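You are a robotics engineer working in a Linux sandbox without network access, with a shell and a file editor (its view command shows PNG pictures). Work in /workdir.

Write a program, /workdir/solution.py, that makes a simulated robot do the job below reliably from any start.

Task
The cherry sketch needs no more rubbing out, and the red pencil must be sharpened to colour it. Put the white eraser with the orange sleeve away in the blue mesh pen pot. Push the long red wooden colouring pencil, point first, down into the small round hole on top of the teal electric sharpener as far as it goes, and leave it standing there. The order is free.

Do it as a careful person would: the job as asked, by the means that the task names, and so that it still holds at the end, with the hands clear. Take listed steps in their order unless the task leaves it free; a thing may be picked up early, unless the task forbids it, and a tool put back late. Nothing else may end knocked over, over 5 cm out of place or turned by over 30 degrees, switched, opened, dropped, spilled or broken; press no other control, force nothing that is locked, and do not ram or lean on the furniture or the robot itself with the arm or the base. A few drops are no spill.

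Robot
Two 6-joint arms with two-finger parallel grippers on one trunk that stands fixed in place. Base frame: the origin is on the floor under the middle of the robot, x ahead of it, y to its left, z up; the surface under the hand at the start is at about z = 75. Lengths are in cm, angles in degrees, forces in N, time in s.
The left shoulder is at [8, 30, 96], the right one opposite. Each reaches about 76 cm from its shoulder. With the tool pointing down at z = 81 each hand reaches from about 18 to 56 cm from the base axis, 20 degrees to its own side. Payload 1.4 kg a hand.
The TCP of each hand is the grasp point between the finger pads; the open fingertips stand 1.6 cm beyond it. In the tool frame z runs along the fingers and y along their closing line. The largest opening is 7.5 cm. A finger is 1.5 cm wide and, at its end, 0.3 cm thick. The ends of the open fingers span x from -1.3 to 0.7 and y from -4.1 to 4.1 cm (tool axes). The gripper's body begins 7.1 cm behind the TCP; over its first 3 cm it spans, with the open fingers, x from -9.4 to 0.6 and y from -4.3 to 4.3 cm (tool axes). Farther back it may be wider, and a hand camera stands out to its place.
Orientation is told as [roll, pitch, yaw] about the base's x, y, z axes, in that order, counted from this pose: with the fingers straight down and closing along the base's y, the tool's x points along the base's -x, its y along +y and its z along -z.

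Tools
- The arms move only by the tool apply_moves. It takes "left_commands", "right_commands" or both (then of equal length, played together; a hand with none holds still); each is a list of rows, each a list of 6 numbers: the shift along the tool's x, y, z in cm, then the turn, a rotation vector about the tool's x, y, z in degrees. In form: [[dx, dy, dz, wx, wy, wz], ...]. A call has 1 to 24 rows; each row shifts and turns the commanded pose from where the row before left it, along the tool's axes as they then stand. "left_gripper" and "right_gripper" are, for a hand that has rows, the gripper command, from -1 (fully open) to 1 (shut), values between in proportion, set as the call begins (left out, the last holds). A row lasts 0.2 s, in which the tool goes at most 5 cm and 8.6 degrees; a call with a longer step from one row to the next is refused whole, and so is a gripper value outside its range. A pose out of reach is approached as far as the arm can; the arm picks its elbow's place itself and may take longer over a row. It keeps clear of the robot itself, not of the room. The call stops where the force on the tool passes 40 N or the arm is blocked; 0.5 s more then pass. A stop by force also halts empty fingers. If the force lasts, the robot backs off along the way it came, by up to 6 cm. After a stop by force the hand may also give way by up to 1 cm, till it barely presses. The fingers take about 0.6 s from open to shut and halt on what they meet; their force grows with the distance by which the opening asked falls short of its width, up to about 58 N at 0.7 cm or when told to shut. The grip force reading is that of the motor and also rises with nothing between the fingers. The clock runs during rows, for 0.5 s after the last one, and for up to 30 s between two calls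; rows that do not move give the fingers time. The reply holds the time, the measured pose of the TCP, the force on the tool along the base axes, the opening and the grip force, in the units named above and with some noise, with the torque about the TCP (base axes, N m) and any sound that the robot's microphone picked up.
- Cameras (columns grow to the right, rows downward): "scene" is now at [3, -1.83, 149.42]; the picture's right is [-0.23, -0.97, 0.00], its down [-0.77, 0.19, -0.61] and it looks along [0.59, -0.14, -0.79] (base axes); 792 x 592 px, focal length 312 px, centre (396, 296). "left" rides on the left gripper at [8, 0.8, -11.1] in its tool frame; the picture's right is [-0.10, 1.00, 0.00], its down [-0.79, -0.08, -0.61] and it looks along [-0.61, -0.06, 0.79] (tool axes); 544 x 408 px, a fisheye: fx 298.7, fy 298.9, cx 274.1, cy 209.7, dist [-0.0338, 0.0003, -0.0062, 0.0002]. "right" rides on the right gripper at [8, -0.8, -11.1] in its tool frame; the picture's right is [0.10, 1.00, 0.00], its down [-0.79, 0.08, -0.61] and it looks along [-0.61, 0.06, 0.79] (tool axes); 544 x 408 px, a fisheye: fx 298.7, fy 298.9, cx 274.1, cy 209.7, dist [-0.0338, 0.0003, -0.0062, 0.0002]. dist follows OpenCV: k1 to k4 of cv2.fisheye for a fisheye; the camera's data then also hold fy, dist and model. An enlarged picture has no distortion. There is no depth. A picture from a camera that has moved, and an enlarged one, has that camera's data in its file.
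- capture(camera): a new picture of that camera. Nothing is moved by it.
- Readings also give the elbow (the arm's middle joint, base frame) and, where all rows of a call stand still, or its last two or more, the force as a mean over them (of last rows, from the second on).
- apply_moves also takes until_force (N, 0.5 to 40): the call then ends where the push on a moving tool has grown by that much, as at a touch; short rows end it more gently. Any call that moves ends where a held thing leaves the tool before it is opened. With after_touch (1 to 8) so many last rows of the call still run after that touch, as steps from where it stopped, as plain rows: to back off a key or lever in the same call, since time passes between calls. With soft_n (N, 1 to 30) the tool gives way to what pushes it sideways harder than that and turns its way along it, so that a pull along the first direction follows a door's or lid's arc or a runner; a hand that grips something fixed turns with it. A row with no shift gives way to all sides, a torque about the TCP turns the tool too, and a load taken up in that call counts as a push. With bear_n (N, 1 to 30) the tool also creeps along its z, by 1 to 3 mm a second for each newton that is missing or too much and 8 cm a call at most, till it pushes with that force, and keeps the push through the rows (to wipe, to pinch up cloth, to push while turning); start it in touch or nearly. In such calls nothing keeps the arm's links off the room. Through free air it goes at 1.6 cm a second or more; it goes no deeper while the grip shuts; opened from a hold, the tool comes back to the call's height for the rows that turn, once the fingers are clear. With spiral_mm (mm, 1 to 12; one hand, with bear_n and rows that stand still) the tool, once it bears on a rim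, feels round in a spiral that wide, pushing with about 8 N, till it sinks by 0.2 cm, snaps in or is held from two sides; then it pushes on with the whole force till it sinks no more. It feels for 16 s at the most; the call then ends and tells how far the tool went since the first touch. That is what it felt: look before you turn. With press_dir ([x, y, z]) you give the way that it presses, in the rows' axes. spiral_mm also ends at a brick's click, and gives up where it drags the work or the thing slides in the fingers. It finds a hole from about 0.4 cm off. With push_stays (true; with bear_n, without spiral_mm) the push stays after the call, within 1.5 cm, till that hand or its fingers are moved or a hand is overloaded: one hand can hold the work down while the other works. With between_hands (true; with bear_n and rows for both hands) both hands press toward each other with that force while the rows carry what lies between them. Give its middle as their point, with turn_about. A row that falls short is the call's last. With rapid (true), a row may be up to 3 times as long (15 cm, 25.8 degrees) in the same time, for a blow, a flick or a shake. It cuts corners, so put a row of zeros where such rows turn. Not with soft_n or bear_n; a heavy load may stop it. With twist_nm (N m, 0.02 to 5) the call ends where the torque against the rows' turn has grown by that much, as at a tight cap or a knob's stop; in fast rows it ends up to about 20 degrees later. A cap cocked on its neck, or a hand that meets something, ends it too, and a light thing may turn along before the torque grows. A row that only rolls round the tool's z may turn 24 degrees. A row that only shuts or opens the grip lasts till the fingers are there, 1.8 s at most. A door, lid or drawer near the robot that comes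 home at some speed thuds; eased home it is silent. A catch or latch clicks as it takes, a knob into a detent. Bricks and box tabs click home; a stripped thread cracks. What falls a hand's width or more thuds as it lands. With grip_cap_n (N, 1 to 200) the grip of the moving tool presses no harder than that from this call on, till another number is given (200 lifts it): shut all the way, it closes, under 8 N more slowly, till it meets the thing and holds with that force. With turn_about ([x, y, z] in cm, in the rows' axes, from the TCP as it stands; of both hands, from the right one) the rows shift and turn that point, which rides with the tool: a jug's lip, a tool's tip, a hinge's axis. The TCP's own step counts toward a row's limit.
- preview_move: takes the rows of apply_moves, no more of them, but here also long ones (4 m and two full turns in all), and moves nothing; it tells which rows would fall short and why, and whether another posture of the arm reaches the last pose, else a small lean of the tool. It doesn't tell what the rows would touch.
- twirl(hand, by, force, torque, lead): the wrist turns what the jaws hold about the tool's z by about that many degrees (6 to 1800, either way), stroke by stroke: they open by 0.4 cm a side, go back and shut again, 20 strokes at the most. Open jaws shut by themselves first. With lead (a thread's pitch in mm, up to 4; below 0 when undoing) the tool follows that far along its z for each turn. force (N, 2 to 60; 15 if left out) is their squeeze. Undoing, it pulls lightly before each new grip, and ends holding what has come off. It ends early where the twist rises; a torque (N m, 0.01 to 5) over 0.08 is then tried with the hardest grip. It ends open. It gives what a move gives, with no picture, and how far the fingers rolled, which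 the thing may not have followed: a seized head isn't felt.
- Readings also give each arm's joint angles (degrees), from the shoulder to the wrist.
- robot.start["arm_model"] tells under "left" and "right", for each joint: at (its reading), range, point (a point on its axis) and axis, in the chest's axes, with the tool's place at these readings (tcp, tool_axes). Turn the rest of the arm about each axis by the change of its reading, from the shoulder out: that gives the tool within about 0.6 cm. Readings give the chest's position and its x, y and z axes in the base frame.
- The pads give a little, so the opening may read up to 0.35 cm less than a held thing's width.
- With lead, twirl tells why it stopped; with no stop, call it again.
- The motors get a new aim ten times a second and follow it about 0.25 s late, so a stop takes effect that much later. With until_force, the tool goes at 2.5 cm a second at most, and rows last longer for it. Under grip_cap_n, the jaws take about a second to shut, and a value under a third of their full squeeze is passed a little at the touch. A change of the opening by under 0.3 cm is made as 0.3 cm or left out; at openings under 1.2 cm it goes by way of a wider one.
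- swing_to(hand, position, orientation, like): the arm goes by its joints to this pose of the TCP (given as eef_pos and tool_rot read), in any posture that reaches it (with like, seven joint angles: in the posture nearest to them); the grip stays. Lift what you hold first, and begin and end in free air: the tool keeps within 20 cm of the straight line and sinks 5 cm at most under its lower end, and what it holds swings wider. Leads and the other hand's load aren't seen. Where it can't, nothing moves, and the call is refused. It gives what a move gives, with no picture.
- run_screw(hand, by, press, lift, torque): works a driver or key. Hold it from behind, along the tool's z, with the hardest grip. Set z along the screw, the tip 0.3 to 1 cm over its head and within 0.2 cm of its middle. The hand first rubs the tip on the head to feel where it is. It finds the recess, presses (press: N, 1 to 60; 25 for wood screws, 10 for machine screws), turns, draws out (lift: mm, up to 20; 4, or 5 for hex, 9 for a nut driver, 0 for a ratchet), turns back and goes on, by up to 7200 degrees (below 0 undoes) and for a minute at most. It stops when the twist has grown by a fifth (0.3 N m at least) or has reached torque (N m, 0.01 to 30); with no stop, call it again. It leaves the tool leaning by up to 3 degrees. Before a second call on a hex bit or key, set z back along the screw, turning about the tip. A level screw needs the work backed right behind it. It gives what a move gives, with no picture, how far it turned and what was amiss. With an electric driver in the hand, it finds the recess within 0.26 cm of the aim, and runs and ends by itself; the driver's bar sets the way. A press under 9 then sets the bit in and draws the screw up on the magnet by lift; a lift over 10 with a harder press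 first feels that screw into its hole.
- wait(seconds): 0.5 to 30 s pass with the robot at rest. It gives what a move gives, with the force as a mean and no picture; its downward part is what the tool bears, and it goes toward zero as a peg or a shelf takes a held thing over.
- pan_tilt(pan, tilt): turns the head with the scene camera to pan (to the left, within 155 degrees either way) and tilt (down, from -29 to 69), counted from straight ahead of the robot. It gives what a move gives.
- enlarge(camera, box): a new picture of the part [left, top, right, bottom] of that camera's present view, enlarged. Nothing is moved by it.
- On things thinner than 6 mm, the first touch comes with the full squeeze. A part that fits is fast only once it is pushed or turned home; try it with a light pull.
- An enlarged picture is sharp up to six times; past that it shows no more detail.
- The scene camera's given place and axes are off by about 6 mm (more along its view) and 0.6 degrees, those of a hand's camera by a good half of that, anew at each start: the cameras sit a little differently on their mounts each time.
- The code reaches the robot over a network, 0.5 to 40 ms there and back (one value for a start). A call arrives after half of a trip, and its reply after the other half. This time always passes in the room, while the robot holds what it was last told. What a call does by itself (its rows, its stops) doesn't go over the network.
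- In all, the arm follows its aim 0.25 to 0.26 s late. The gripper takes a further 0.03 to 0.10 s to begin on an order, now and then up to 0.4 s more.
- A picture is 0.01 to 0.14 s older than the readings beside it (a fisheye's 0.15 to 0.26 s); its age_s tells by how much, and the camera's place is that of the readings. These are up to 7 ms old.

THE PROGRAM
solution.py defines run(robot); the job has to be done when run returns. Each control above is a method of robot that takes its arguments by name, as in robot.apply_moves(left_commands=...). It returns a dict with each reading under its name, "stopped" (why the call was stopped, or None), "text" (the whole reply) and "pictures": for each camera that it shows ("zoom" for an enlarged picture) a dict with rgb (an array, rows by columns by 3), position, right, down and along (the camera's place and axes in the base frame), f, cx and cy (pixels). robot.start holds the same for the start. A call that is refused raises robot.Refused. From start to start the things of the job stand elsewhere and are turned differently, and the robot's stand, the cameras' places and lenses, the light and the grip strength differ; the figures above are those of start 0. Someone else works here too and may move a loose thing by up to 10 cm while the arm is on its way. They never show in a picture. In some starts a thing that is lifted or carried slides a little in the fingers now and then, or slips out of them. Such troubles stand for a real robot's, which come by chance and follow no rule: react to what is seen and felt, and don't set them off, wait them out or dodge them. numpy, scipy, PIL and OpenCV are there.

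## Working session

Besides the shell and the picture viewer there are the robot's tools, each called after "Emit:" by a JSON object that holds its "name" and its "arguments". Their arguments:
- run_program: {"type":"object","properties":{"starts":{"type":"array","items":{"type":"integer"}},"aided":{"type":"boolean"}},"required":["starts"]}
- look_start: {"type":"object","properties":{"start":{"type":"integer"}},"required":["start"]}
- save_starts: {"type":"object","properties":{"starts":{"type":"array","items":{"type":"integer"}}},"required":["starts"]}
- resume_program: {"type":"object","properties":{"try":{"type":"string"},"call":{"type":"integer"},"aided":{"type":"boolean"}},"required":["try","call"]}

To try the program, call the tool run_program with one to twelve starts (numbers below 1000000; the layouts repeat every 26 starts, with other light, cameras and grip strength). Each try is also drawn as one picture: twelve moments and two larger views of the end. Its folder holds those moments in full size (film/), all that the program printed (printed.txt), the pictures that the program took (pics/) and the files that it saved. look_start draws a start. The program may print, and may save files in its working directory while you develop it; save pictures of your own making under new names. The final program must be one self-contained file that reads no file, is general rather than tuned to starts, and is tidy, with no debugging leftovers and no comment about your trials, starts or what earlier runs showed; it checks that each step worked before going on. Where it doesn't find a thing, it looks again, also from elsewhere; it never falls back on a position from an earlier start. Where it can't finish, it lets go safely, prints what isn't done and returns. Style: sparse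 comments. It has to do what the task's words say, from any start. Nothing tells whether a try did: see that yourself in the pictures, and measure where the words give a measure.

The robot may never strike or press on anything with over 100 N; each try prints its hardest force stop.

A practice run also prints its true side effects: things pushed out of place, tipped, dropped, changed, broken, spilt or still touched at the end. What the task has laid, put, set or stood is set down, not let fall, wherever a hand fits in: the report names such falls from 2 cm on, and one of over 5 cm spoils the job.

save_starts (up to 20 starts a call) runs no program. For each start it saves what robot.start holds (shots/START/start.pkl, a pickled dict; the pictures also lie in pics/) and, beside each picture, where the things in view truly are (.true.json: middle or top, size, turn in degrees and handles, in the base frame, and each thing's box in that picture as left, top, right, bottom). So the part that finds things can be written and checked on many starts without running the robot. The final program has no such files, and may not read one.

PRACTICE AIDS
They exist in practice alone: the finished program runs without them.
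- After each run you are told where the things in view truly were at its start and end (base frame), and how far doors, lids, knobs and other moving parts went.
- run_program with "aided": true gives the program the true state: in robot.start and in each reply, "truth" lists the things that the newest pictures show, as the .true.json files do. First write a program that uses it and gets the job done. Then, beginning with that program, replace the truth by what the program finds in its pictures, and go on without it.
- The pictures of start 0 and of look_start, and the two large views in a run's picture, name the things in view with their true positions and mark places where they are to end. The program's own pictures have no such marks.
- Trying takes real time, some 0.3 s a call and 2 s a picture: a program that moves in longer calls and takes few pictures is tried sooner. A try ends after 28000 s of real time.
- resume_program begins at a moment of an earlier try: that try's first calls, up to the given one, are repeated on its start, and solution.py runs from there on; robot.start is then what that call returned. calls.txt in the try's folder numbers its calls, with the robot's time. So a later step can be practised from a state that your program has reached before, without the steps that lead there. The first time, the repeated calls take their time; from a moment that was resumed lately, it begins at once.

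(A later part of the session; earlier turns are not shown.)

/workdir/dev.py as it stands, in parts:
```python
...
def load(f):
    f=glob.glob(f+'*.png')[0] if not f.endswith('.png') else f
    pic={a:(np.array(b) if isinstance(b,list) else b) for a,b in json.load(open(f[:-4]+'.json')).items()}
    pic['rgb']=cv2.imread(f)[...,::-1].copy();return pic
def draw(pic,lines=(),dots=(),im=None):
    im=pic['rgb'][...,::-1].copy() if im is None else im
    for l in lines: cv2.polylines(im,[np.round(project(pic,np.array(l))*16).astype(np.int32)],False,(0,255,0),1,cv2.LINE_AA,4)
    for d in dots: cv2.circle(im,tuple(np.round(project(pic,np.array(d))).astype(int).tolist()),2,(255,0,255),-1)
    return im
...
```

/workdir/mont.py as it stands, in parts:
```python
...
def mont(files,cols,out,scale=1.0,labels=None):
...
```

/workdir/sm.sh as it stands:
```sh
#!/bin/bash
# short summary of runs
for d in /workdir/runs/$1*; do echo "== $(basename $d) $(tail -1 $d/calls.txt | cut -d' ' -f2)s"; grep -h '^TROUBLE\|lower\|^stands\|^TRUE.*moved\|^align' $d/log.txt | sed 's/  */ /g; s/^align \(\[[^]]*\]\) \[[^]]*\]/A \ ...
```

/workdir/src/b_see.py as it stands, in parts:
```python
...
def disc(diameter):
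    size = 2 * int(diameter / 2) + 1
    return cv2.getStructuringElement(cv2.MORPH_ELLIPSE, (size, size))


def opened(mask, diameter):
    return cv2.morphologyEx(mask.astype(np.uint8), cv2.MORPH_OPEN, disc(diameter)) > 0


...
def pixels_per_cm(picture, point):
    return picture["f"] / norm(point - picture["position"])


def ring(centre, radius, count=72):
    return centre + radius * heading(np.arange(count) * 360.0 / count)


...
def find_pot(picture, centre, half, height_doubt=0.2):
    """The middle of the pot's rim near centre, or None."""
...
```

Emit:
{"name": "run_program", "arguments": {"starts": [1006,1007,1009,1010,1012,1013,1015,1018,1019,1022,1025,1030], "aided": true}}

```text
start 1006: the program ran to its end; ended at 352 s after 225 calls; force stops 0; side effects: none; picture: runs/022_start1006/film.png
truly, at the start (base frame, cm): eraser middle [51.4, -9.1, 75.6], turned -57.0 degrees; pen pot middle [50.9, -22.2, 79.9], turned -122.0 degrees; blunt colouring pencil middle [48.4, 3.0, 75.4], turned -90.0 degrees; sharpener's mouth top [49.7, 13.2, 83.0], turned 52.0 degrees; electric pencil sharpener middle [48.3, 14.3, 80.9], turned 52.0 degrees; shavings tray middle [50.8, 12.4, 77.7], turned 52.0 degrees; felt pen cap middle [66.1, -20.1, 75.6], turned -3.0 degrees; wine felt pen cap middle [67.5, -20.3, 75.6], turned 87.0 degrees; felt pen cap middle [68.9, -20.2, 75.6], turned -3.0 degrees; felt pen middle [66.4, -14.4, 75.6], turned -3.0 degrees; felt pen cap middle [70.2, -20.1, 75.6], turned -3.0 degrees; wine felt pen middle [67.8, -14.5, 75.6], turned 87.0 degrees; felt pen cap middle [71.8, -20.3, 75.6], turned -3.0 degrees; felt pen middle [69.2, -14.4, 75.6], turned -3.0 degrees; pencil sketch of cherries middle [73.5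, 23.5, 75.0], its own corners [[62.5, 30.1, 75.0], [63.5, 15.4, 75.0], [84.5, 16.9, 75.0], [83.5, 31.6, 75.0]], 100% lying open; lime felt pen cap middle [73.1, -20.4, 75.6], turned -4.0 degrees
truly, at the end (base frame, cm): eraser middle [59.4, -25.2, 76.0], turned 35.0 degrees; pen pot middle [58.8, -25.4, 79.9], turned -120.0 degrees; blunt colouring pencil middle [50.2, 13.1, 91.6], turned 165.0 degrees; sharpener's mouth top [49.8, 13.1, 83.0], turned 53.0 degrees; electric pencil sharpener middle [48.3, 14.2, 80.9], turned 53.0 degrees; shavings tray middle [50.8, 12.4, 77.7], turned 53.0 degrees; felt pen cap middle [66.1, -20.1, 75.6], turned -3.0 degrees; wine felt pen cap middle [67.5, -20.3, 75.6], turned 87.0 degrees; right table drawer middle [58.7, -70.0, 65.5], slid to 0.0 (shut 0.0, open 32.0); felt pen cap middle [68.9, -20.2, 75.6], turned -3.0 degrees
truly, parts that move: right table drawer slides from 0 (shut) to 320 (open) mm: 0 at the start, 0 to 0 on the way, 0 at the end; left table drawer slides from 0 (shut) to 320 (open) mm: 0 at the start, 0 to 0 on the way, 0 at the end
Starting over: the pen pot is no longer where it was
Starting over: the pencil may have been moved
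Starting over: the pencil does not show in the other hand
Done.

start 1007: the program ran to its end; ended at 204 s after 127 calls; force stops 0; side effects: none; picture: runs/022_start1007/film.png
truly, at the start (base frame, cm): eraser middle [47.8, -11.3, 75.6], turned 173.0 degrees; pen pot middle [52.5, -31.3, 79.9], turned 11.0 degrees; blunt colouring pencil middle [48.4, -2.0, 75.4], turned -90.0 degrees; sharpener's mouth top [53.9, 17.1, 83.0], turned 1.0 degrees; electric pencil sharpener middle [53.9, 18.9, 80.9], turned 1.0 degrees; shavings tray middle [54.0, 15.8, 77.7], turned 1.0 degrees; felt pen cap middle [66.1, -25.1, 75.6], turned -3.0 degrees; wine felt pen cap middle [67.5, -25.3, 75.6], turned 87.0 degrees; felt pen middle [66.4, -19.4, 75.6], turned -3.0 degrees; felt pen cap middle [68.9, -25.2, 75.6], turned -3.0 degrees; wine felt pen middle [67.8, -19.5, 75.6], turned 87.0 degrees; felt pen cap middle [70.2, -25.1, 75.6], turned -3.0 degrees; felt pen middle [69.2, -19.4, 75.6], turned -3.0 degrees; felt pen cap middle [71.8, -25.3, 75.6], turned -3.0 degrees; felt pen middle [70.6, -19.4, 75.6], turned -3.0 degrees; lime felt pen cap middle [73.1, -25.4, 75.6], turned -4.0 degrees
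truly, at the end (base frame, cm): eraser middle [48.4, -25.6, 76.0], turned -171.0 degrees; pen pot middle [48.9, -25.4, 79.9], turned 10.0 degrees; blunt colouring pencil middle [54.2, 17.2, 91.7], turned -65.0 degrees; sharpener's mouth top [53.9, 17.1, 83.0], turned 1.0 degrees; electric pencil sharpener middle [53.9, 18.9, 80.9], turned 1.0 degrees; shavings tray middle [54.0, 15.8, 77.7], turned 1.0 degrees; felt pen cap middle [66.1, -25.1, 75.6], turned -3.0 degrees; wine felt pen cap middle [67.5, -25.3, 75.6], turned 87.0 degrees; felt pen cap middle [68.9, -25.2, 75.6], turned -3.0 degrees; felt pen cap middle [70.2, -25.1, 75.6], turned -3.0 degrees
truly, parts that move: left table drawer slides from 0 (shut) to 320 (open) mm: 0 at the start, 0 to 0 on the way, 0 at the end
Starting over: the pen pot or the sharpener has been moved
Done.

start 1009: the program ran to its end; ended at 175 s after 115 calls; force stops 0; side effects: none; picture: runs/022_start1009/film.png
truly, at the start (base frame, cm): eraser middle [52.1, 1.1, 75.6], turned -30.0 degrees; pen pot middle [42.1, -26.1, 79.9], turned -155.0 degrees; blunt colouring pencil middle [48.4, 8.0, 75.4], turned -90.0 degrees; sharpener's mouth top [54.4, 18.0, 83.0], turned 175.0 degrees; shavings tray middle [54.5, 19.3, 77.7], turned 175.0 degrees; electric pencil sharpener middle [54.2, 16.2, 80.9], turned 175.0 degrees; felt pen cap middle [66.1, -15.1, 75.6], turned -3.0 degrees; wine felt pen cap middle [67.5, -15.3, 75.6], turned 87.0 degrees; felt pen cap middle [68.9, -15.2, 75.6], turned -3.0 degrees; felt pen cap middle [70.2, -15.1, 75.6], turned -3.0 degrees; pencil sketch of cherries middle [73.5, 28.5, 75.0], its own corners [[62.5, 35.1, 75.0], [63.5, 20.4, 75.0], [84.5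, 21.9, 75.0], [83.5, 36.6, 75.0]], 100% lying open; felt pen middle [66.4, -9.4, 75.6], turned -3.0 degrees; felt pen cap middle [71.8, -15.3, 75.6], turned -3.0 degrees; wine felt pen middle [67.8, -9.5, 75.6], turned 87.0 degrees; lime felt pen cap middle [73.1, -15.4, 75.6], turned -4.0 degrees; left table drawer middle [58.7, 5.0, 65.5], slid to 0.0 (shut 0.0, open 32.0)
truly, at the end (base frame, cm): eraser middle [41.5, -26.2, 76.0], turned 18.0 degrees; pen pot middle [41.8, -26.2, 79.9], turned -154.0 degrees; blunt colouring pencil middle [54.2, 18.5, 91.6], turned -61.0 degrees; sharpener's mouth top [54.4, 18.0, 83.0], turned 175.0 degrees; electric pencil sharpener middle [54.2, 16.2, 80.9], turned 175.0 degrees; right table drawer middle [58.7, -65.0, 65.5], slid to 0.0 (shut 0.0, open 32.0); pencil sketch of cherries middle [73.5, 28.5, 75.0], its own corners [[62.5, 35.1, 75.0], [63.5, 20.4, 75.0], [84.5, 21.9, 75.0], [83.5, 36.6, 75.0]], 100% lying open
truly, parts that move: left table drawer slides from 0 (shut) to 320 (open) mm: 0 at the start, 0 to 0 on the way, 0 at the end; right table drawer slides from 0 (shut) to 320 (open) mm: 0 at the start, 0 to 0 on the way, 0 at the end
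Done.

start 1010: the program ran to its end; ended at 182 s after 125 calls; force stops 0; side effects: none; picture: runs/022_start1010/film.png
truly, at the start (base frame, cm): eraser middle [51.8, -10.3, 75.6], turned 134.0 degrees; pen pot middle [55.0, -20.1, 79.9], turned 126.0 degrees; blunt colouring pencil middle [53.4, 3.0, 75.4], turned -90.0 degrees; sharpener's mouth top [48.9, 26.0, 83.0], turned 139.0 degrees; electric pencil sharpener middle [47.7, 24.7, 80.9], turned 139.0 degrees; felt pen cap middle [71.1, -20.1, 75.6], turned -3.0 degrees; wine felt pen cap middle [72.5, -20.3, 75.6], turned 87.0 degrees; felt pen cap middle [73.9, -20.2, 75.6], turned -3.0 degrees; felt pen middle [71.4, -14.4, 75.6], turned -3.0 degrees; felt pen cap middle [75.2, -20.1, 75.6], turned -3.0 degrees; wine felt pen middle [72.8, -14.5, 75.6], turned 87.0 degrees; felt pen cap middle [76.8, -20.3, 75.6], turned -3.0 degrees; felt pen middle [74.2, -14.4, 75.6], turned -3.0 degrees; lime felt pen cap middle [78.1, -20.4, 75.6], turned -4.0 degrees; felt pen middle [75.6, -14.4, 75.6], turned -3.0 degrees; pencil sketch of cherries middle [78.5, 23.5, 75.0], its own corners [[67.5, 30.1, 75.0], [68.5, 15.4, 75.0], [89.5, 16.9, 75.0], [88.5, 31.6, 75.0]], 100% lying open
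truly, at the end (base frame, cm): eraser middle [55.8, -19.9, 76.0], turned 14.0 degrees; pen pot middle [55.1, -20.1, 79.9], turned 126.0 degrees; blunt colouring pencil middle [48.5, 25.6, 91.6], turned -51.0 degrees; sharpener's mouth top [48.9, 26.0, 83.0], turned 139.0 degrees; electric pencil sharpener middle [47.7, 24.7, 80.9], turned 139.0 degrees
truly, parts that move: left table drawer slides from 0 (shut) to 320 (open) mm: 0 at the start, 0 to 0 on the way, 0 at the end
Done.

start 1012: the program ran to its end; ended at 174 s after 119 calls; force stops 0; side effects: none; picture: runs/022_start1012/film.png
truly, at the start (base frame, cm): eraser middle [52.0, -8.5, 75.6], turned -128.0 degrees; pen pot middle [55.5, -37.7, 79.9], turned 27.0 degrees; blunt colouring pencil middle [48.4, 3.0, 75.4], turned -90.0 degrees; sharpener's mouth top [54.8, 19.7, 83.0], turned -8.0 degrees; electric pencil sharpener middle [55.0, 21.5, 80.9], turned -8.0 degrees; shavings tray middle [54.6, 18.4, 77.7], turned -8.0 degrees; felt pen cap middle [66.1, -20.1, 75.6], turned -3.0 degrees; wine felt pen cap middle [67.5, -20.3, 75.6], turned 87.0 degrees; felt pen cap middle [68.9, -20.2, 75.6], turned -3.0 degrees; felt pen middle [66.4, -14.4, 75.6], turned -3.0 degrees; felt pen cap middle [70.2, -20.1, 75.6], turned -3.0 degrees; wine felt pen middle [67.8, -14.5, 75.6], turned 87.0 degrees; felt pen cap middle [71.8, -20.3, 75.6], turned -3.0 degrees; felt pen middle [69.2, -14.4, 75.6], turned -3.0 degrees; lime felt pen cap middle [73.1, -20.4, 75.6], turned -4.0 degrees; felt pen middle [70.6, -14.4, 75.6], turned -3.0 degrees
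truly, at the end (base frame, cm): eraser middle [54.7, -37.8, 76.0], turned 168.0 degrees; pen pot middle [55.5, -37.7, 79.9], turned 27.0 degrees; blunt colouring pencil middle [54.1, 19.9, 91.6], turned -65.0 degrees; sharpener's mouth top [54.8, 19.7, 83.0], turned -8.0 degrees; electric pencil sharpener middle [55.0, 21.5, 80.9], turned -8.0 degrees; shavings tray middle [54.6, 18.4, 77.7], turned -8.0 degrees; felt pen cap middle [66.1, -20.1, 75.6], turned -3.0 degrees; right table drawer middle [58.7, -70.0, 65.5], slid to 0.0 (shut 0.0, open 32.0); wine felt pen cap middle [67.5, -20.3, 75.6], turned 87.0 degrees; felt pen cap middle [68.9, -20.2, 75.6], turned -3.0 degrees
truly, parts that move: right table drawer slides from 0 (shut) to 320 (open) mm: 0 at the start, 0 to 0 on the way, 0 at the end; left table drawer slides from 0 (shut) to 320 (open) mm: 0 at the start, 0 to 0 on the way, 0 at the end
Done.

start 1013: the program ran to its end; ended at 178 s after 111 calls; force stops 0; side effects: none; picture: runs/022_start1013/film.png
truly, at the start (base frame, cm): eraser middle [54.7, -9.1, 75.6], turned -155.0 degrees; pen pot middle [50.6, -29.2, 79.9], turned 40.0 degrees; blunt colouring pencil middle [53.4, 3.0, 75.4], turned -90.0 degrees; sharpener's mouth top [57.8, 13.6, 83.0], turned -49.0 degrees; electric pencil sharpener middle [59.1, 14.8, 80.9], turned -49.0 degrees; shavings tray middle [56.8, 12.7, 77.7], turned -48.0 degrees; felt pen cap middle [71.1, -20.1, 75.6], turned -3.0 degrees; wine felt pen cap middle [72.5, -20.3, 75.6], turned 87.0 degrees; felt pen cap middle [73.9, -20.2, 75.6], turned -3.0 degrees; felt pen middle [71.4, -14.4, 75.6], turned -3.0 degrees; felt pen cap middle [75.2, -20.1, 75.6], turned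 -3.0 degrees; wine felt pen middle [72.8, -14.5, 75.6], turned 87.0 degrees; felt pen cap middle [76.8, -20.3, 75.6], turned -3.0 degrees; felt pen middle [74.2, -14.4, 75.6], turned -3.0 degrees; lime felt pen cap middle [78.1, -20.4, 75.6], turned -4.0 degrees; pencil sketch of cherries middle [78.5, 23.5, 75.0], its own corners [[67.5, 30.1, 75.0], [68.5, 15.4, 75.0], [89.5, 16.8, 75.0], [88.5, 31.6, 75.0]], 100% lying open
truly, at the end (base frame, cm): eraser middle [49.9, -29.0, 76.0], turned -179.0 degrees; pen pot middle [50.6, -29.2, 79.9], turned 40.0 degrees; blunt colouring pencil middle [58.3, 13.3, 91.6], turned -49.0 degrees; sharpener's mouth top [57.8, 13.6, 83.0], turned -48.0 degrees; electric pencil sharpener middle [59.1, 14.8, 80.9], turned -48.0 degrees; shavings tray middle [56.8, 12.7, 77.7], turned -48.0 degrees; pencil shaving middle [58.8, 11.9, 76.4], turned 92.0 degrees
truly, parts that move: left table drawer slides from 0 (shut) to 320 (open) mm: 0 at the start, 0 to 0 on the way, 0 at the end
Done.

start 1015: the program ran to its end; ended at 204 s after 150 calls; force stops 0; side effects: none; picture: runs/022_start1015/film.png
truly, at the start (base frame, cm): eraser middle [56.6, -15.0, 75.6], turned 13.0 degrees; pen pot middle [58.5, -30.5, 79.9], turned 56.0 degrees; blunt colouring pencil middle [53.4, 3.0, 75.4], turned -90.0 degrees; sharpener's mouth top [61.8, 26.9, 83.0], turned 134.0 degrees; electric pencil sharpener middle [60.5, 25.7, 80.9], turned 134.0 degrees; felt pen cap middle [71.1, -20.1, 75.6], turned -3.0 degrees; wine felt pen cap middle [72.5, -20.3, 75.6], turned 87.0 degrees; felt pen cap middle [73.9, -20.2, 75.6], turned -3.0 degrees; felt pen middle [71.4, -14.4, 75.6], turned -3.0 degrees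; felt pen cap middle [75.2, -20.1, 75.6], turned -3.0 degrees; wine felt pen middle [72.8, -14.5, 75.6], turned 87.0 degrees; felt pen cap middle [76.8, -20.3, 75.6], turned -3.0 degrees; felt pen middle [74.2, -14.4, 75.6], turned -3.0 degrees; lime felt pen cap middle [78.1, -20.4, 75.6], turned -4.0 degrees; pencil sketch of cherries middle [78.5, 23.5, 75.0], its own corners [[67.5, 30.1, 75.0], [68.5, 15.4, 75.0], [89.5, 16.9, 75.0], [88.5, 31.6, 75.0]], 100% lying open; felt pen middle [75.6, -14.4, 75.6], turned -3.0 degrees
truly, at the end (base frame, cm): eraser middle [58.4, -30.4, 76.0], turned 1.0 degrees; pen pot middle [58.5, -30.5, 79.9], turned 56.0 degrees; blunt colouring pencil middle [61.5, 26.4, 91.6], turned 1.0 degrees; sharpener's mouth top [61.8, 26.9, 83.0], turned 134.0 degrees; electric pencil sharpener middle [60.5, 25.7, 80.9], turned 134.0 degrees
truly, parts that move: left table drawer slides from 0 (shut) to 320 (open) mm: 0 at the start, 0 to 0 on the way, 0 at the end
Starting over: the pencil may have been moved
Done.

start 1018: the program ran to its end; ended at 169 s after 117 calls; force stops 0; side effects: none; picture: runs/022_start1018/film.png
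truly, at the start (base frame, cm): eraser middle [51.7, -4.0, 75.6], turned -52.0 degrees; pen pot middle [51.9, -15.4, 79.9], turned -35.0 degrees; blunt colouring pencil middle [53.4, 8.0, 75.4], turned -91.0 degrees; sharpener's mouth top [55.7, 26.2, 83.0], turned 69.0 degrees; electric pencil sharpener middle [54.0, 26.9, 80.9], turned 69.0 degrees; shavings tray middle [56.9, 25.8, 77.7], turned 69.0 degrees; felt pen cap middle [71.1, -15.1, 75.6], turned -3.0 degrees; wine felt pen cap middle [72.5, -15.3, 75.6], turned 87.0 degrees; felt pen cap middle [73.9, -15.2, 75.6], turned -3.0 degrees; felt pen cap middle [75.2, -15.1, 75.6], turned -3.0 degrees; felt pen middle [71.4, -9.4, 75.6], turned -3.0 degrees; pencil sketch of cherries middle [78.5, 28.5, 75.0], its own corners [[67.5, 35.1, 75.0], [68.5, 20.4, 75.0], [89.5, 21.9, 75.0], [88.5, 36.6, 75.0]], 100% lying open; wine felt pen middle [72.8, -9.5, 75.6], turned 87.0 degrees; left table drawer middle [63.7, 5.0, 65.5], slid to 0.0 (shut 0.0, open 32.0); felt pen cap middle [76.8, -15.3, 75.6], turned -3.0 degrees; felt pen middle [74.2, -9.4, 75.6], turned -3.0 degrees
truly, at the end (base frame, cm): eraser middle [51.8, -15.5, 76.0], turned 32.0 degrees; pen pot middle [51.9, -15.4, 79.9], turned -35.0 degrees; blunt colouring pencil middle [56.0, 26.2, 91.7], turned -50.0 degrees; sharpener's mouth top [55.7, 26.2, 83.0], turned 69.0 degrees; electric pencil sharpener middle [54.0, 26.9, 80.9], turned 69.0 degrees; right table drawer middle [63.7, -65.0, 65.5], slid to 0.0 (shut 0.0, open 32.0)
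truly, parts that move: left table drawer slides from 0 (shut) to 320 (open) mm: 0 at the start, 0 to 0 on the way, 0 at the end; right table drawer slides from 0 (shut) to 320 (open) mm: 0 at the start, 0 to 0 on the way, 0 at the end
Done.

start 1019: the program ran to its end; ended at 196 s after 118 calls; force stops 0; side effects: none; picture: runs/022_start1019/film.png
truly, at the start (base frame, cm): eraser middle [65.4, -24.6, 75.6], turned 130.0 degrees; pen pot middle [50.4, -19.9, 79.9], turned 169.0 degrees; blunt colouring pencil middle [53.4, -2.0, 75.4], turned -90.0 degrees; sharpener's mouth top [49.5, 17.2, 83.0], turned -94.0 degrees; shavings tray middle [48.2, 17.3, 77.7], turned -94.0 degrees; electric pencil sharpener middle [51.3, 17.1, 80.9], turned -94.0 degrees; felt pen cap middle [71.1, -25.1, 75.6], turned -3.0 degrees; wine felt pen cap middle [72.5, -25.3, 75.6], turned 87.0 degrees; felt pen middle [71.4, -19.4, 75.6], turned -3.0 degrees; felt pen cap middle [73.9, -25.2, 75.6], turned -3.0 degrees; wine felt pen middle [72.8, -19.5, 75.6], turned 87.0 degrees; felt pen cap middle [75.2, -25.1, 75.6], turned -3.0 degrees; felt pen middle [74.2, -19.4, 75.6], turned -3.0 degrees; felt pen cap middle [76.8, -25.3, 75.6], turned -3.0 degrees; felt pen middle [75.6, -19.4, 75.6], turned -3.0 degrees; lime felt pen cap middle [78.1, -25.4, 75.6], turned -4.0 degrees
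truly, at the end (base frame, cm): eraser middle [49.9, -20.4, 76.0], turned 175.0 degrees; pen pot middle [50.2, -20.0, 79.9], turned 170.0 degrees; blunt colouring pencil middle [50.0, 17.1, 91.6], turned -48.0 degrees; sharpener's mouth top [49.5, 17.2, 83.0], turned -94.0 degrees; electric pencil sharpener middle [51.3, 17.1, 80.9], turned -94.0 degrees; shavings tray middle [48.2, 17.3, 77.7], turned -94.0 degrees; felt pen cap middle [71.1, -25.1, 75.6], turned -3.0 degrees; wine felt pen cap middle [72.5, -25.3, 75.6], turned 87.0 degrees
truly, parts that move: left table drawer slides from 0 (shut) to 320 (open) mm: 0 at the start, 0 to 0 on the way, 0 at the end
Done.

start 1022: the program ran to its end; ended at 163 s after 106 calls; force stops 0; side effects: none; picture: runs/022_start1022/film.png
truly, at the start (base frame, cm): eraser middle [48.6, -20.3, 75.6], turned 154.0 degrees; pen pot middle [62.4, -40.8, 79.9], turned 139.0 degrees; blunt colouring pencil middle [53.4, -2.0, 75.4], turned -90.0 degrees; sharpener's mouth top [52.3, 17.4, 83.0], turned -64.0 degrees; electric pencil sharpener middle [53.9, 18.2, 80.9], turned -64.0 degrees; shavings tray middle [51.1, 16.8, 77.7], turned -64.0 degrees; felt pen cap middle [71.1, -25.1, 75.6], turned -3.0 degrees; wine felt pen cap middle [72.5, -25.3, 75.6], turned 87.0 degrees; felt pen middle [71.4, -19.4, 75.6], turned -3.0 degrees; felt pen cap middle [73.9, -25.2, 75.6], turned -3.0 degrees; wine felt pen middle [72.8, -19.5, 75.6], turned 87.0 degrees; felt pen cap middle [75.2, -25.1, 75.6], turned -3.0 degrees; felt pen middle [74.2, -19.4, 75.6], turned -3.0 degrees; felt pen cap middle [76.8, -25.3, 75.6], turned -3.0 degrees; felt pen middle [75.6, -19.4, 75.6], turned -3.0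 degrees; lime felt pen cap middle [78.1, -25.4, 75.6], turned -4.0 degrees
truly, at the end (base frame, cm): eraser middle [62.7, -40.8, 76.0], turned 167.0 degrees; pen pot middle [62.5, -40.8, 79.9], turned 139.0 degrees; blunt colouring pencil middle [52.6, 17.1, 91.6], turned -61.0 degrees; sharpener's mouth top [52.3, 17.4, 83.0], turned -64.0 degrees; electric pencil sharpener middle [53.9, 18.2, 80.9], turned -64.0 degrees; shavings tray middle [51.1, 16.8, 77.7], turned -64.0 degrees; felt pen cap middle [71.1, -25.1, 75.6], turned -3.0 degrees
truly, parts that move: left table drawer slides from 0 (shut) to 320 (open) mm: 0 at the start, 0 to 0 on the way, 0 at the end
Done.

start 1025: the program ran to its end; ended at 207 s after 137 calls; force stops 0; side effects: none; picture: runs/022_start1025/film.png
truly, at the start (base frame, cm): eraser middle [57.7, -6.7, 75.6], turned 124.0 degrees; pen pot middle [60.4, -21.4, 79.9], turned 149.0 degrees; blunt colouring pencil middle [53.4, 3.0, 75.4], turned -90.0 degrees; sharpener's mouth top [58.6, 9.6, 83.0], turned -90.0 degrees; shavings tray middle [57.3, 9.6, 77.7], turned -90.0 degrees; electric pencil sharpener middle [60.4, 9.6, 80.9], turned -90.0 degrees; felt pen cap middle [71.1, -20.1, 75.6], turned -3.0 degrees; wine felt pen cap middle [72.5, -20.3, 75.6], turned 87.0 degrees; felt pen cap middle [73.9, -20.2, 75.6], turned -3.0 degrees; felt pen middle [71.4, -14.4, 75.6], turned -3.0 degrees; felt pen cap middle [75.2, -20.1, 75.6], turned -3.0 degrees; wine felt pen middle [72.8, -14.5, 75.6], turned 87.0 degrees; felt pen cap middle [76.8, -20.3, 75.6], turned -3.0 degrees; felt pen middle [74.2, -14.4, 75.6], turned -3.0 degrees; lime felt pen cap middle [78.1, -20.4, 75.6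], turned -4.0 degrees; felt pen middle [75.6, -14.4, 75.6], turned -3.0 degrees
truly, at the end (base frame, cm): eraser middle [60.0, -22.0, 76.0], turned -171.0 degrees; pen pot middle [60.3, -21.5, 79.9], turned 148.0 degrees; blunt colouring pencil middle [58.3, 9.2, 91.6], turned -46.0 degrees; sharpener's mouth top [58.6, 9.6, 83.0], turned -90.0 degrees; shavings tray middle [57.3, 9.6, 77.7], turned -90.0 degrees; electric pencil sharpener middle [60.4, 9.6, 80.9], turned -90.0 degrees
truly, parts that move: left table drawer slides from 0 (shut) to 320 (open) mm: 0 at the start, 0 to 0 on the way, 0 at the end
Done.

start 1030: the program ran to its end; ended at 195 s after 122 calls; force stops 0; side effects: none; picture: runs/022_start1030/film.png
truly, at the start (base frame, cm): eraser middle [57.8, -0.8, 75.6], turned -136.0 degrees; pen pot middle [61.4, -10.0, 79.9], turned -17.0 degrees; blunt colouring pencil middle [53.4, 8.0, 75.4], turned -90.0 degrees; sharpener's mouth top [52.7, 27.3, 83.0], turned 167.0 degrees; electric pencil sharpener middle [52.3, 25.6, 80.9], turned 167.0 degrees; shavings tray middle [53.0, 28.6, 77.7], turned 167.0 degrees; felt pen cap middle [71.1, -15.1, 75.6], turned -3.0 degrees; wine felt pen cap middle [72.5, -15.3, 75.6], turned 87.0 degrees; felt pen cap middle [73.9, -15.2, 75.6], turned -3.0 degrees; felt pen cap middle [75.2, -15.1, 75.6], turned -3.0 degrees; felt pen middle [71.4, -9.4, 75.6], turned -3.0 degrees; pencil sketch of cherries middle [78.5, 28.5, 75.0], its own corners [[67.5, 35.1, 75.0], [68.5, 20.4, 75.0], [89.5, 21.9, 75.0], [88.5, 36.6, 75.0]], 100% lying open; wine felt pen middle [72.8, -9.5, 75.6], turned 87.0 degrees; left table drawer middle [63.7, 5.0, 65.5], slid to 0.0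 (shut 0.0, open 32.0); felt pen cap middle [76.8, -15.3, 75.6], turned -3.0 degrees; felt pen middle [74.2, -9.4, 75.6], turned -3.0 degrees
truly, at the end (base frame, cm): eraser middle [60.7, -10.8, 76.0], turned -161.0 degrees; pen pot middle [61.3, -10.1, 79.9], turned -18.0 degrees; blunt colouring pencil middle [52.4, 27.8, 91.6], turned -56.0 degrees; sharpener's mouth top [52.7, 27.3, 83.0], turned 167.0 degrees; electric pencil sharpener middle [52.3, 25.6, 80.9], turned 167.0 degrees; right table drawer middle [63.7, -65.0, 65.5], slid to 0.0 (shut 0.0, open 32.0)
truly, parts that move: left table drawer slides from 0 (shut) to 320 (open) mm: 0 at the start, 0 to 0 on the way, 0 at the end; right table drawer slides from 0 (shut) to 320 (open) mm: 0 at the start, 0 to 0 on the way, 0 at the end
Done.
```

```bash
cd /workdir && ./sm.sh 022_start1006 1500; ./sm.sh 022_start1015; cat lg.sh mv.sh; grep -n 'sight offered\|TROUBLE\|^pot\|^landmark\|sight pencil\|^search' runs/022_start1006/log.txt | cut -c1-220
```

```text
== 022_start1006 352.4s
TRUE pen pot [56.70 -24.60 79.90] 0 moved 6.3 24.70;TRUE pen pot [58.80 -25.40 79.90] 0 moved 2.2 30.40; off 0.52;TRUE eraser [51.60 -8.70 75.70] 5 moved 0.5 51.20;TROUBLE the pen pot is no longer where it was; off 0.69; off 0.52;TRUE eraser [46.20 -3.50 75.60] 1 moved 0.3 123.70;TRUE eraser [59.40 -25.20 76.00] 0 moved 7.1 144.40;TROUBLE the pencil may have been moved; off 1.10; off -0.01;TRUE blunt co [48.50 3.40 75.40] 90 moved 0.4 197.30;TROUBLE the pencil does not show in the other hand; off 1.03;TRUE blunt co [48.60 -3.30 75.40] 90 moved 0.3 236.40; off 0.55;TRUE blunt co [48.70 -2.20 75.40] 90 moved 1.1 265.20;A [-1.04 2.16 2.85] 5.88;A [0.04 0.23 0.64] 0.39; off 1.48;stands [1.12 0.04 13.20] -0.06;

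== 022_start1015 203.8s
 off 0.63; off 0.02;TRUE eraser [56.40 -14.40 75.60] 0 moved 0.6 61.90;TRUE eraser [58.40 -30.40 76.00] 0 moved 6.8 78.40;TROUBLE the pencil may have been moved; off 1.33; off -0.02;TRUE blunt co [53.50 3.60 75.40] 90 moved 0.6 130.30;A [-0.65 2.01 3.00] 0.59;A [0.24 0.29 1.10] 1.67;A [-0.27 -0.08 0.83] 0.87; off -0.40;TRUE blunt co [61.50 26.40 91.60] 174 moved 0.5 189.00;stands [-0.58 -1.01 13.17] -0.08;

#!/bin/bash
# lg.sh run [from to] : log without moves
grep -n -v '^     mv\|^search\|^front\|^orange\|^scene stands None' /workdir/runs/$1/log.txt | sed 's/  */ /g' | cut -c1-190 | sed -n "${2:-1},${3:-40}p"
#!/bin/bash
sed -n "$2,$3p" /workdir/runs/$1/log.txt | sed "s/  */ /g; s/\['stops so far: [0-9]*'\]//" | cut -c1-${4:-170}
10:search sharpener [56.00 -6.00 75.00] ([50.38 12.98 86.80] [0.77 -0.64 0.00])
11:search pen pot [56.00 -6.00 75.00] [51.24 -22.84 84.87]
14:search eraser [56.00 -6.00 75.00] [51.88 -9.58 75.60]@-58
44:pot [50.38 -21.04 84.87] [60.30 -25.55 84.96] 1.26 [49.74 -21.15 83.73] 20.00
46:pot [60.30 -25.55 84.96] [61.86 -24.65 85.21] 2.16 [59.80 -25.55 84.03] 30.00
48:pot [61.86 -24.65 85.21] None 2.32 [61.25 -24.76 84.86] 35.00
49:TROUBLE the pen pot is no longer where it was
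63:search sharpener [56.00 -6.00 75.00] ([50.36 12.99 86.80] [0.77 -0.64 0.00])
64:search pen pot [56.00 -6.00 75.00] [59.14 -26.16 84.84]
67:search eraser [56.00 -6.00 75.00] [46.35 -4.02 75.60]@107
93:pot [58.16 -24.19 84.84] [59.00 -25.21 85.93] 1.94 [57.59 -24.29 83.64] 25.00
96:pot [59.00 -25.21 85.93] [59.11 -25.19 86.04] 2.09 [58.31 -25.33 85.00] 30.00
109:search sharpener [56.00 -6.00 75.00] ([50.37 12.98 86.80] [0.77 -0.64 0.00])
110:search pen pot [56.00 -6.00 75.00] [59.14 -26.16 84.84]
112:search eraser [56.00 -6.00 75.00] in the pot
114:search sharpener [56.00 -6.00 75.00] ([50.37 12.99 86.80] [0.77 -0.64 0.00])
115:search pen pot [56.00 -6.00 75.00] [59.14 -26.15 84.86]
118:search pencil [56.00 -6.00 75.00] [48.70 2.66 75.40]@180
122:  sight pencil ([42.31 6.53 75.40 59.75 5.95 75.40] 0.60 14.75 [1.00 0.89])
123:TROUBLE the pencil may have been moved
127:search sharpener [56.00 -6.00 75.00] ([50.38 12.98 86.80] [0.77 -0.64 0.00])
128:search pen pot [56.00 -6.00 75.00] [59.14 -26.16 84.84]
131:search pencil [56.00 -6.00 75.00] [48.70 2.66 75.40]@180
134:  sight pencil ([42.27 6.55 75.40 59.77 5.98 75.40] 0.60 13.45 [1.00 1.00])
137:  sight pencil ([41.40 5.76 75.40 58.98 4.92 75.40] 0.60 16.15 [1.00 1.00])
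140:  sight pencil ([41.61 5.31 75.40 55.60 4.66 75.40] 0.65 12.80 [1.00 1.00])
153:  sight pencil ([40.65 5.58 75.40 57.29 4.85 75.40] 0.55 14.30 [1.00 1.00])
169:  sight offered ([46.96 -9.19 79.99 57.52 0.97 88.51] 0.55 11.55 [1.00 -0.30]) 0.66 14.28 0.91
172:  sight offered ([46.20 -7.68 81.05 54.83 0.63 88.00] 0.45 9.90 [0.84 -0.31]) 0.12 12.11 1.11
173:  sight offered ([53.44 -0.17 85.54 50.52 -4.34 86.64] 0.65 3.65 [-0.49 -0.50]) 5.48 7.94 2.96
174:  sight offered ([52.94 -1.83 88.13 55.21 1.25 87.66] 0.45 2.45 [0.12 -0.45]) 7.17 10.33 4.00
177:TROUBLE the pencil does not show in the other hand
194:search sharpener [56.00 -6.00 75.00] ([50.37 12.98 86.80] [0.77 -0.64 0.00])
195:search pen pot [56.00 -6.00 75.00] [59.14 -26.16 84.84]
198:search pencil [56.00 -6.00 75.00] [48.85 -3.68 75.40]@-180
202:  sight pencil ([42.10 -0.64 75.40 59.14 -1.13 75.40] 0.55 17.00 [1.00 -0.32])
206:  sight pencil ([41.48 -0.82 75.40 58.57 -1.46 75.40] 0.60 17.05 [1.00 1.00])
210:  sight pencil ([41.40 -1.08 75.40 58.79 -1.73 75.40] 0.65 17.35 [1.00 1.00])
226:  sight offered ([46.46 -10.16 80.68 55.77 -1.05 88.11] 0.55 11.60 [0.98 -0.50]) 0.46 11.65 1.03
229:  sight offered ([46.43 -10.84 80.16 56.06 -1.38 87.79] 0.60 12.70 [1.00 -0.32]) 0.11 11.44 0.99
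264:search sharpener [56.00 -6.00 75.00] ([50.41 12.92 86.80] [0.77 -0.64 0.00])
265:search pen pot [56.00 -6.00 75.00] [59.14 -26.16 84.84]
268:search sharpener [56.00 -6.00 75.00] ([50.41 12.92 86.80] [0.77 -0.64 0.00])
269:search pen pot [56.00 -6.00 75.00] [59.14 -26.15 84.86]
271:search eraser [56.00 -6.00 75.00] in the pot
273:search sharpener [56.00 -6.00 75.00] ([50.41 12.92 86.80] [0.77 -0.64 0.00])
274:search pen pot [56.00 -6.00 75.00] [59.12 -26.15 84.86]
```

View /workdir/runs/022_start1006/film.png

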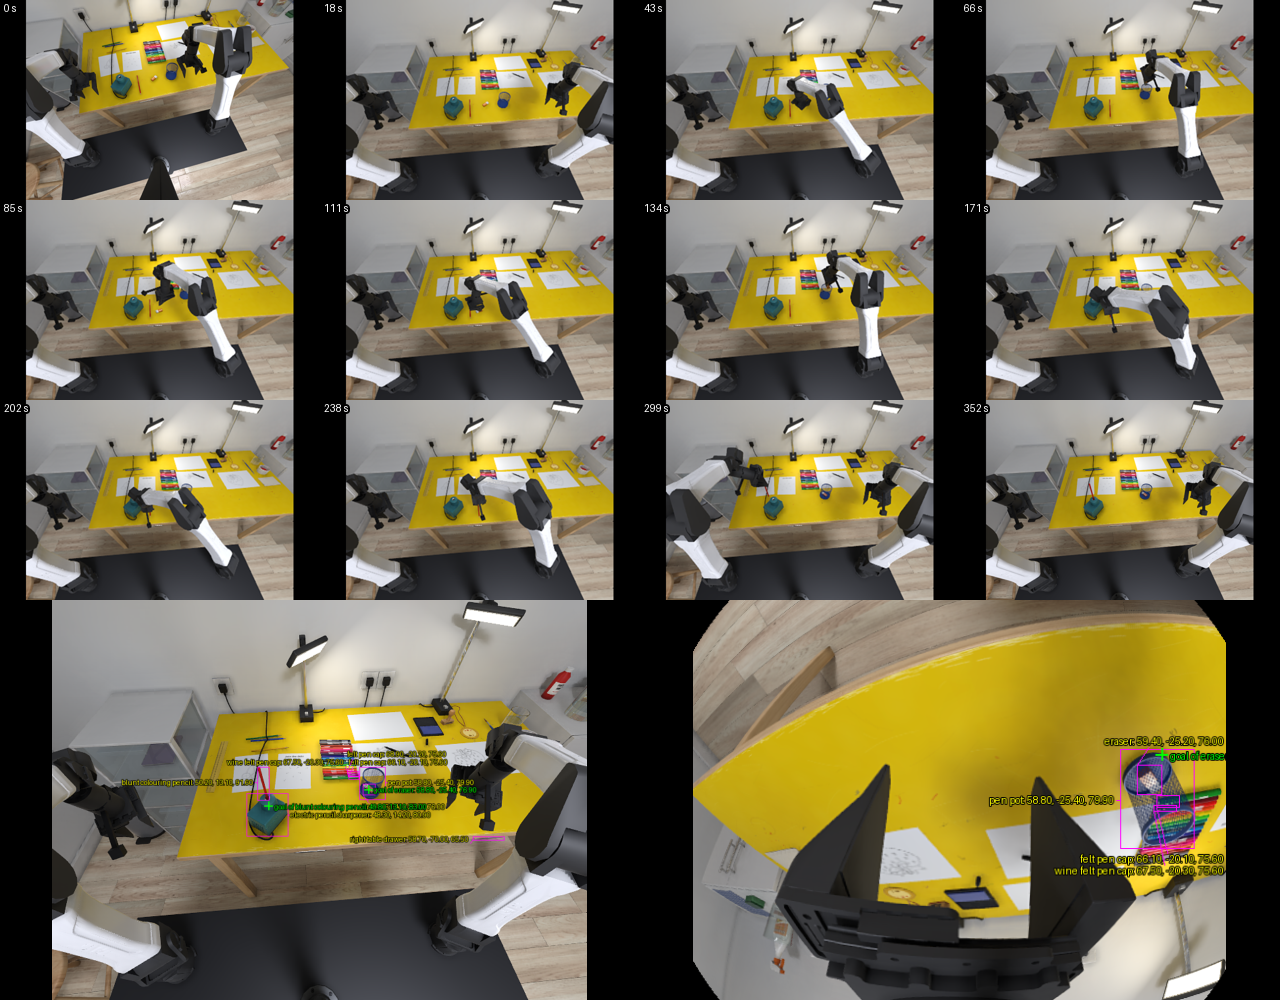

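```bash
cd /workdir && ls runs/022_start1006/pics | grep png | tr '\n' ' '; cat mont.py; cat dev.py | head -40; ./mv.sh 022_start1006 40 50 200
```

```text
000_left.png 000_right.png 000_scene.png 007_scene.png 008_zoom.png 009_zoom.png 010_zoom.png 016_zoom.png 017_right.png 018_zoom.png 022_zoom.png 023_right.png 024_zoom.png 028_right.png 029_zoom.png 044_zoom.png 045_right.png 047_right.png 050_right.png 065_zoom.png 066_zoom.png 068_zoom.png 073_zoom.png 074_right.png 075_zoom.png 077_zoom.png 078_right.png 079_zoom.png 082_right.png 083_zoom.png 098_zoom.png 099_right.png 103_right.png 116_zoom.png 117_zoom.png 118_zoom.png 119_zoom.png 120_zoom.png 124_zoom.png 125_right.png 128_zoom.png 129_zoom.png 130_zoom.png 133_zoom.png 134_right.png 136_zoom.png 137_right.png 139_right.png 151_right.png 167_left.png 170_left.png 189_zoom.png 190_zoom.png 191_zoom.png 194_zoom.png 195_right.png 199_zoom.png 200_right.png 203_right.png 218_left.png 221_left.png 232_zoom.png 233_zoom.png 236_zoom.png 237_zoom.png 251_zoom.png 252_zoom.png 254_zoom.png 255_zoom.png 256_zoom.png 257_zoom.png 258_zoom.png 260_zoom.png import cv2,numpy as np,sys
def mont(files,cols,out,scale=1.0,labels=None):
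    ims=[cv2.imread(f) if isinstance(f,str) else f for f in files]
    ims=[cv2.resize(i,None,fx=scale,fy=scale,interpolation=cv2.INTER_AREA if scale<1 else cv2.INTER_CUBIC) for i in ims]
    h=max(i.shape[0] for i in ims);w=max(i.shape[1] for i in ims)
    rows=-(-len(ims)//cols)
    M=np.zeros((rows*h,cols*w,3),np.uint8)
    for k,i in enumerate(ims):
        M[k//cols*h:k//cols*h+i.shape[0],k%cols*w:k%cols*w+i.shape[1]]=i
        if labels: cv2.putText(M,str(labels[k]),(k%cols*w+3,k//cols*h+14),0,0.5,(255,0,255),1)
    cv2.imwrite(out,M)
if __name__=='__main__':
    mont(sys.argv[4:],int(sys.argv[2]),sys.argv[1],float(sys.argv[3]),[f.split('/')[-1][:-4] for f in sys.argv[4:]])
import json,glob,time,os
def log(*a): pass
def trace(*a): pass
for _f in ('a_geom','b_see','c_rig','d_plan'): exec(compile(open(f'/workdir/src/{_f}.py').read(),f'/workdir/src/{_f}.py','exec'))
from mont import mont
np.set_printoptions(precision=2,suppress=True,linewidth=200)
def load(f):
    f=glob.glob(f+'*.png')[0] if not f.endswith('.png') else f
    pic={a:(np.array(b) if isinstance(b,list) else b) for a,b in json.load(open(f[:-4]+'.json')).items()}
    pic['rgb']=cv2.imread(f)[...,::-1].copy();return pic
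def draw(pic,lines=(),dots=(),im=None):
    im=pic['rgb'][...,::-1].copy() if im is None else im
    for l in lines: cv2.polylines(im,[np.round(project(pic,np.array(l))*16).astype(np.int32)],False,(0,255,0),1,cv2.LINE_AA,4)
    for d in dots: cv2.circle(im,tuple(np.round(project(pic,np.array(d))).astype(int).tolist()),2,(255,0,255),-1)
    return im
def boxlines(e):
    c=box_corners(e.centre,e.along,e.size);return [c[[0,1,3,2,0,4,5,7,6,4]],c[[1,5]],c[[3,7]],c[[2,6]]]
def shot_truth(s):
    T={}
    for c in ('left','right','scene'):
        for t in json.load(open(f'shots/{s}/pics/000_{c}.true.json'))['things']: T[t['name']]=t
    return T
 mv r 53.10 at [50.52 -8.43 80.69] err [-0.27 -0.36 -1.07] 1.40 F [0.1, 0.0, -2.5] w 1.77 true [50.8, -9.2, 79.2] -47.0 7 inhand [0.94 0.26 0.53]
 mv r 58.90 at [49.79 -20.15 92.46] err [-0.11 0.03 -0.61] 1.10 F [9.6, 2.9, 1.1] w 1.77 true [50.4, -20.4, 90.8] -151.0 20 inhand [ 0.38 -0.33 0.72]
 mv r 60.60 at [49.79 -21.14 89.58] err [0.05 0.01 0.02] 0.40 F [3.3, 0.6, 0.5] w 1.77 true [50.4, -21.5, 88.0] -166.0 22 inhand [ 0.34 -0.44 0.64]
 held eraser [0.00 0.00 0.00]
pot [50.38 -21.04 84.87] [60.30 -25.55 84.96] 1.26 [49.74 -21.15 83.73] 20.00
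 mv r 63.50 at [59.75 -25.38 90.05] err [-0.05 0.17 0.26] 0.40 F [0.7, 0.9, 0.5] w 1.77 true [60.4, -25.5, 88.2] -175.0 32 inhand [ 0.67 -0.1 0.9 ]
pot [60.30 -25.55 84.96] [61.86 -24.65 85.21] 2.16 [59.80 -25.55 84.03] 30.00
 mv r 66.10 at [61.14 -24.64 89.47] err [-0.11 0.12 -0.61] 1.10 F [5.6, 0.3, 0.7] w 1.77 true [61.9, -24.6, 87.4] -166.0 36 inhand [ 0.84 -0.08 1.11]
pot [61.86 -24.65 85.21] None 2.32 [61.25 -24.76 84.86] 35.00
TROUBLE the pen pot is no longer where it was
 mv r 72.10 at [45.86 -1.98 81.37] err [0.25 -0.20 0.48] 0.50 F [-2.5, -2.0, 0.6] w 1.77 true [46.1, -3.7, 79.6] 108.0 7 inhand [-1.56 -0.21 0.58]
```

```bash
cd /workdir && cat > t30.py <<'E'
from dev import *
R='runs/022_start1006/pics/'
ims=[]
for n,c in (('045',[50.38,-21.04,84.87]),('047',[60.3,-25.55,84.96]),('050',[61.86,-24.65,85.2]),('099',[58.16,-24.19,84.84])):
    pic=load(R+n);p=find_pot(pic,np.array(c),(12,12),0.8);print(n,p)
    L=[] if p is None else [np.vstack([ring(p,4)]*2)[:73]]
    ims.append(draw(pic,L))
for n in('167','170'): ims.append(load(R+n)['rgb'][...,::-1])
mont(ims,2,'m.png')
E
python3 t30.py
```

```text
045 [ 60.34 -25.56  85.01]
047 None
050 None
099 [ 59.07 -25.24  85.92]
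```

View /workdir/m.png

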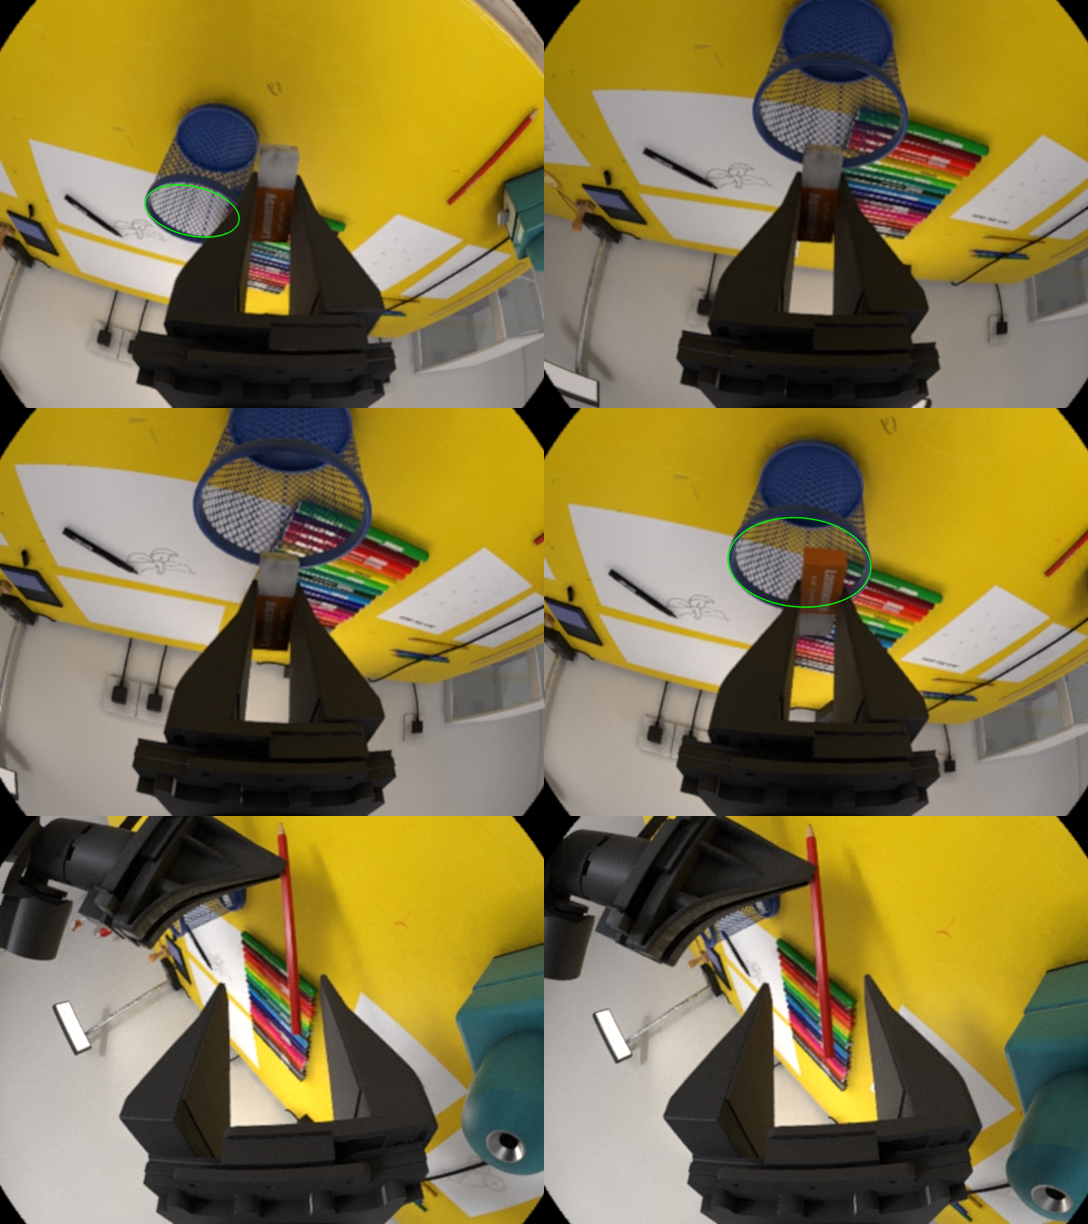

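```bash
cd /workdir && cat t21.py; cat > t31.py <<'E'
from dev import *
R='runs/022_start1006/pics/'
ims=[]
for n in ('047','050'):
    picture=load(R+n)
    density=pixels_per_cm(picture,np.array([58.8,-25.4,84.5]))
    rgb = cv2.GaussianBlur(picture["rgb"].astype(np.float32), (0, 0), 0.6)
    blueness = np.clip((rgb[..., 2] - rgb[..., :2].max(-1)) / (rgb[..., 2] + 20), -0.06, 0.2)
    solid = opened(blueness > 0.15, 1.6 * density).astype(np.float32)
    bands = np.maximum(cv2.morphologyEx(blueness, cv2.MORPH_TOPHAT, disc(1.6 * density)) / 0.26, 0.6 * solid)
    print(density,picture['position'])
    im=draw(picture,[np.vstack([ring(np.array([58.8,-25.4,84.8]),4)]*2)[:73]])
    ims+=[im[:230,130:430],np.dstack([(np.clip(bands,0,1)*255).astype(np.uint8)]*3)[:230,130:430]]
mont(ims,2,'m.png',2)
E
python3 t31.py
```

```text
from dev import *
import pickle
n=0
for a,c in pickle.load(open('pot_cases.pkl','rb')):
    if find_pot(load(a),c,(12,12),0.8) is None: print('miss',a)
for d in sorted(glob.glob('runs/01[0689]_start*')):
    s=int(d.split('start')[1]);T=shot_truth(s%26);pic=load(sorted(glob.glob(d+'/pics/*zoom.png'))[0]);W=np.array([56.,-6,75])
    p=find_pot(pic,W,(25,42))
    if p is None or norm(p-T['pen pot']['centre']-4.9*UP)>2.5: print(d,p)
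ims=[]
for n in (206,210,213,225,241,245,257):
    A=load(f'runs/019_start69/pics/{n}_right.png');c=np.array([46.,-6.8,75.6])
    sp=eraser_spots(Plan(A,c,(11,11),0.08),expected=True)
    for m in (1,2):
        f=glob.glob(f'runs/019_start69/pics/{n+m}_zoom.png')
        if f:
            B=load(f[0]);e,q=fit_eraser(B,sp[0],ERASER_SIZES,1.5);print(n,m,len(sp),sp[0],e.centre,round(q,2));ims.append(cv2.resize(draw(B,boxlines(e)),(272,204)))
mont(ims,6,'/tmp/m.png')
18.53515209385929 [ 47.23 -26.32  95.68]
20.970570858990893 [ 48.6  -27.71  94.17]
```

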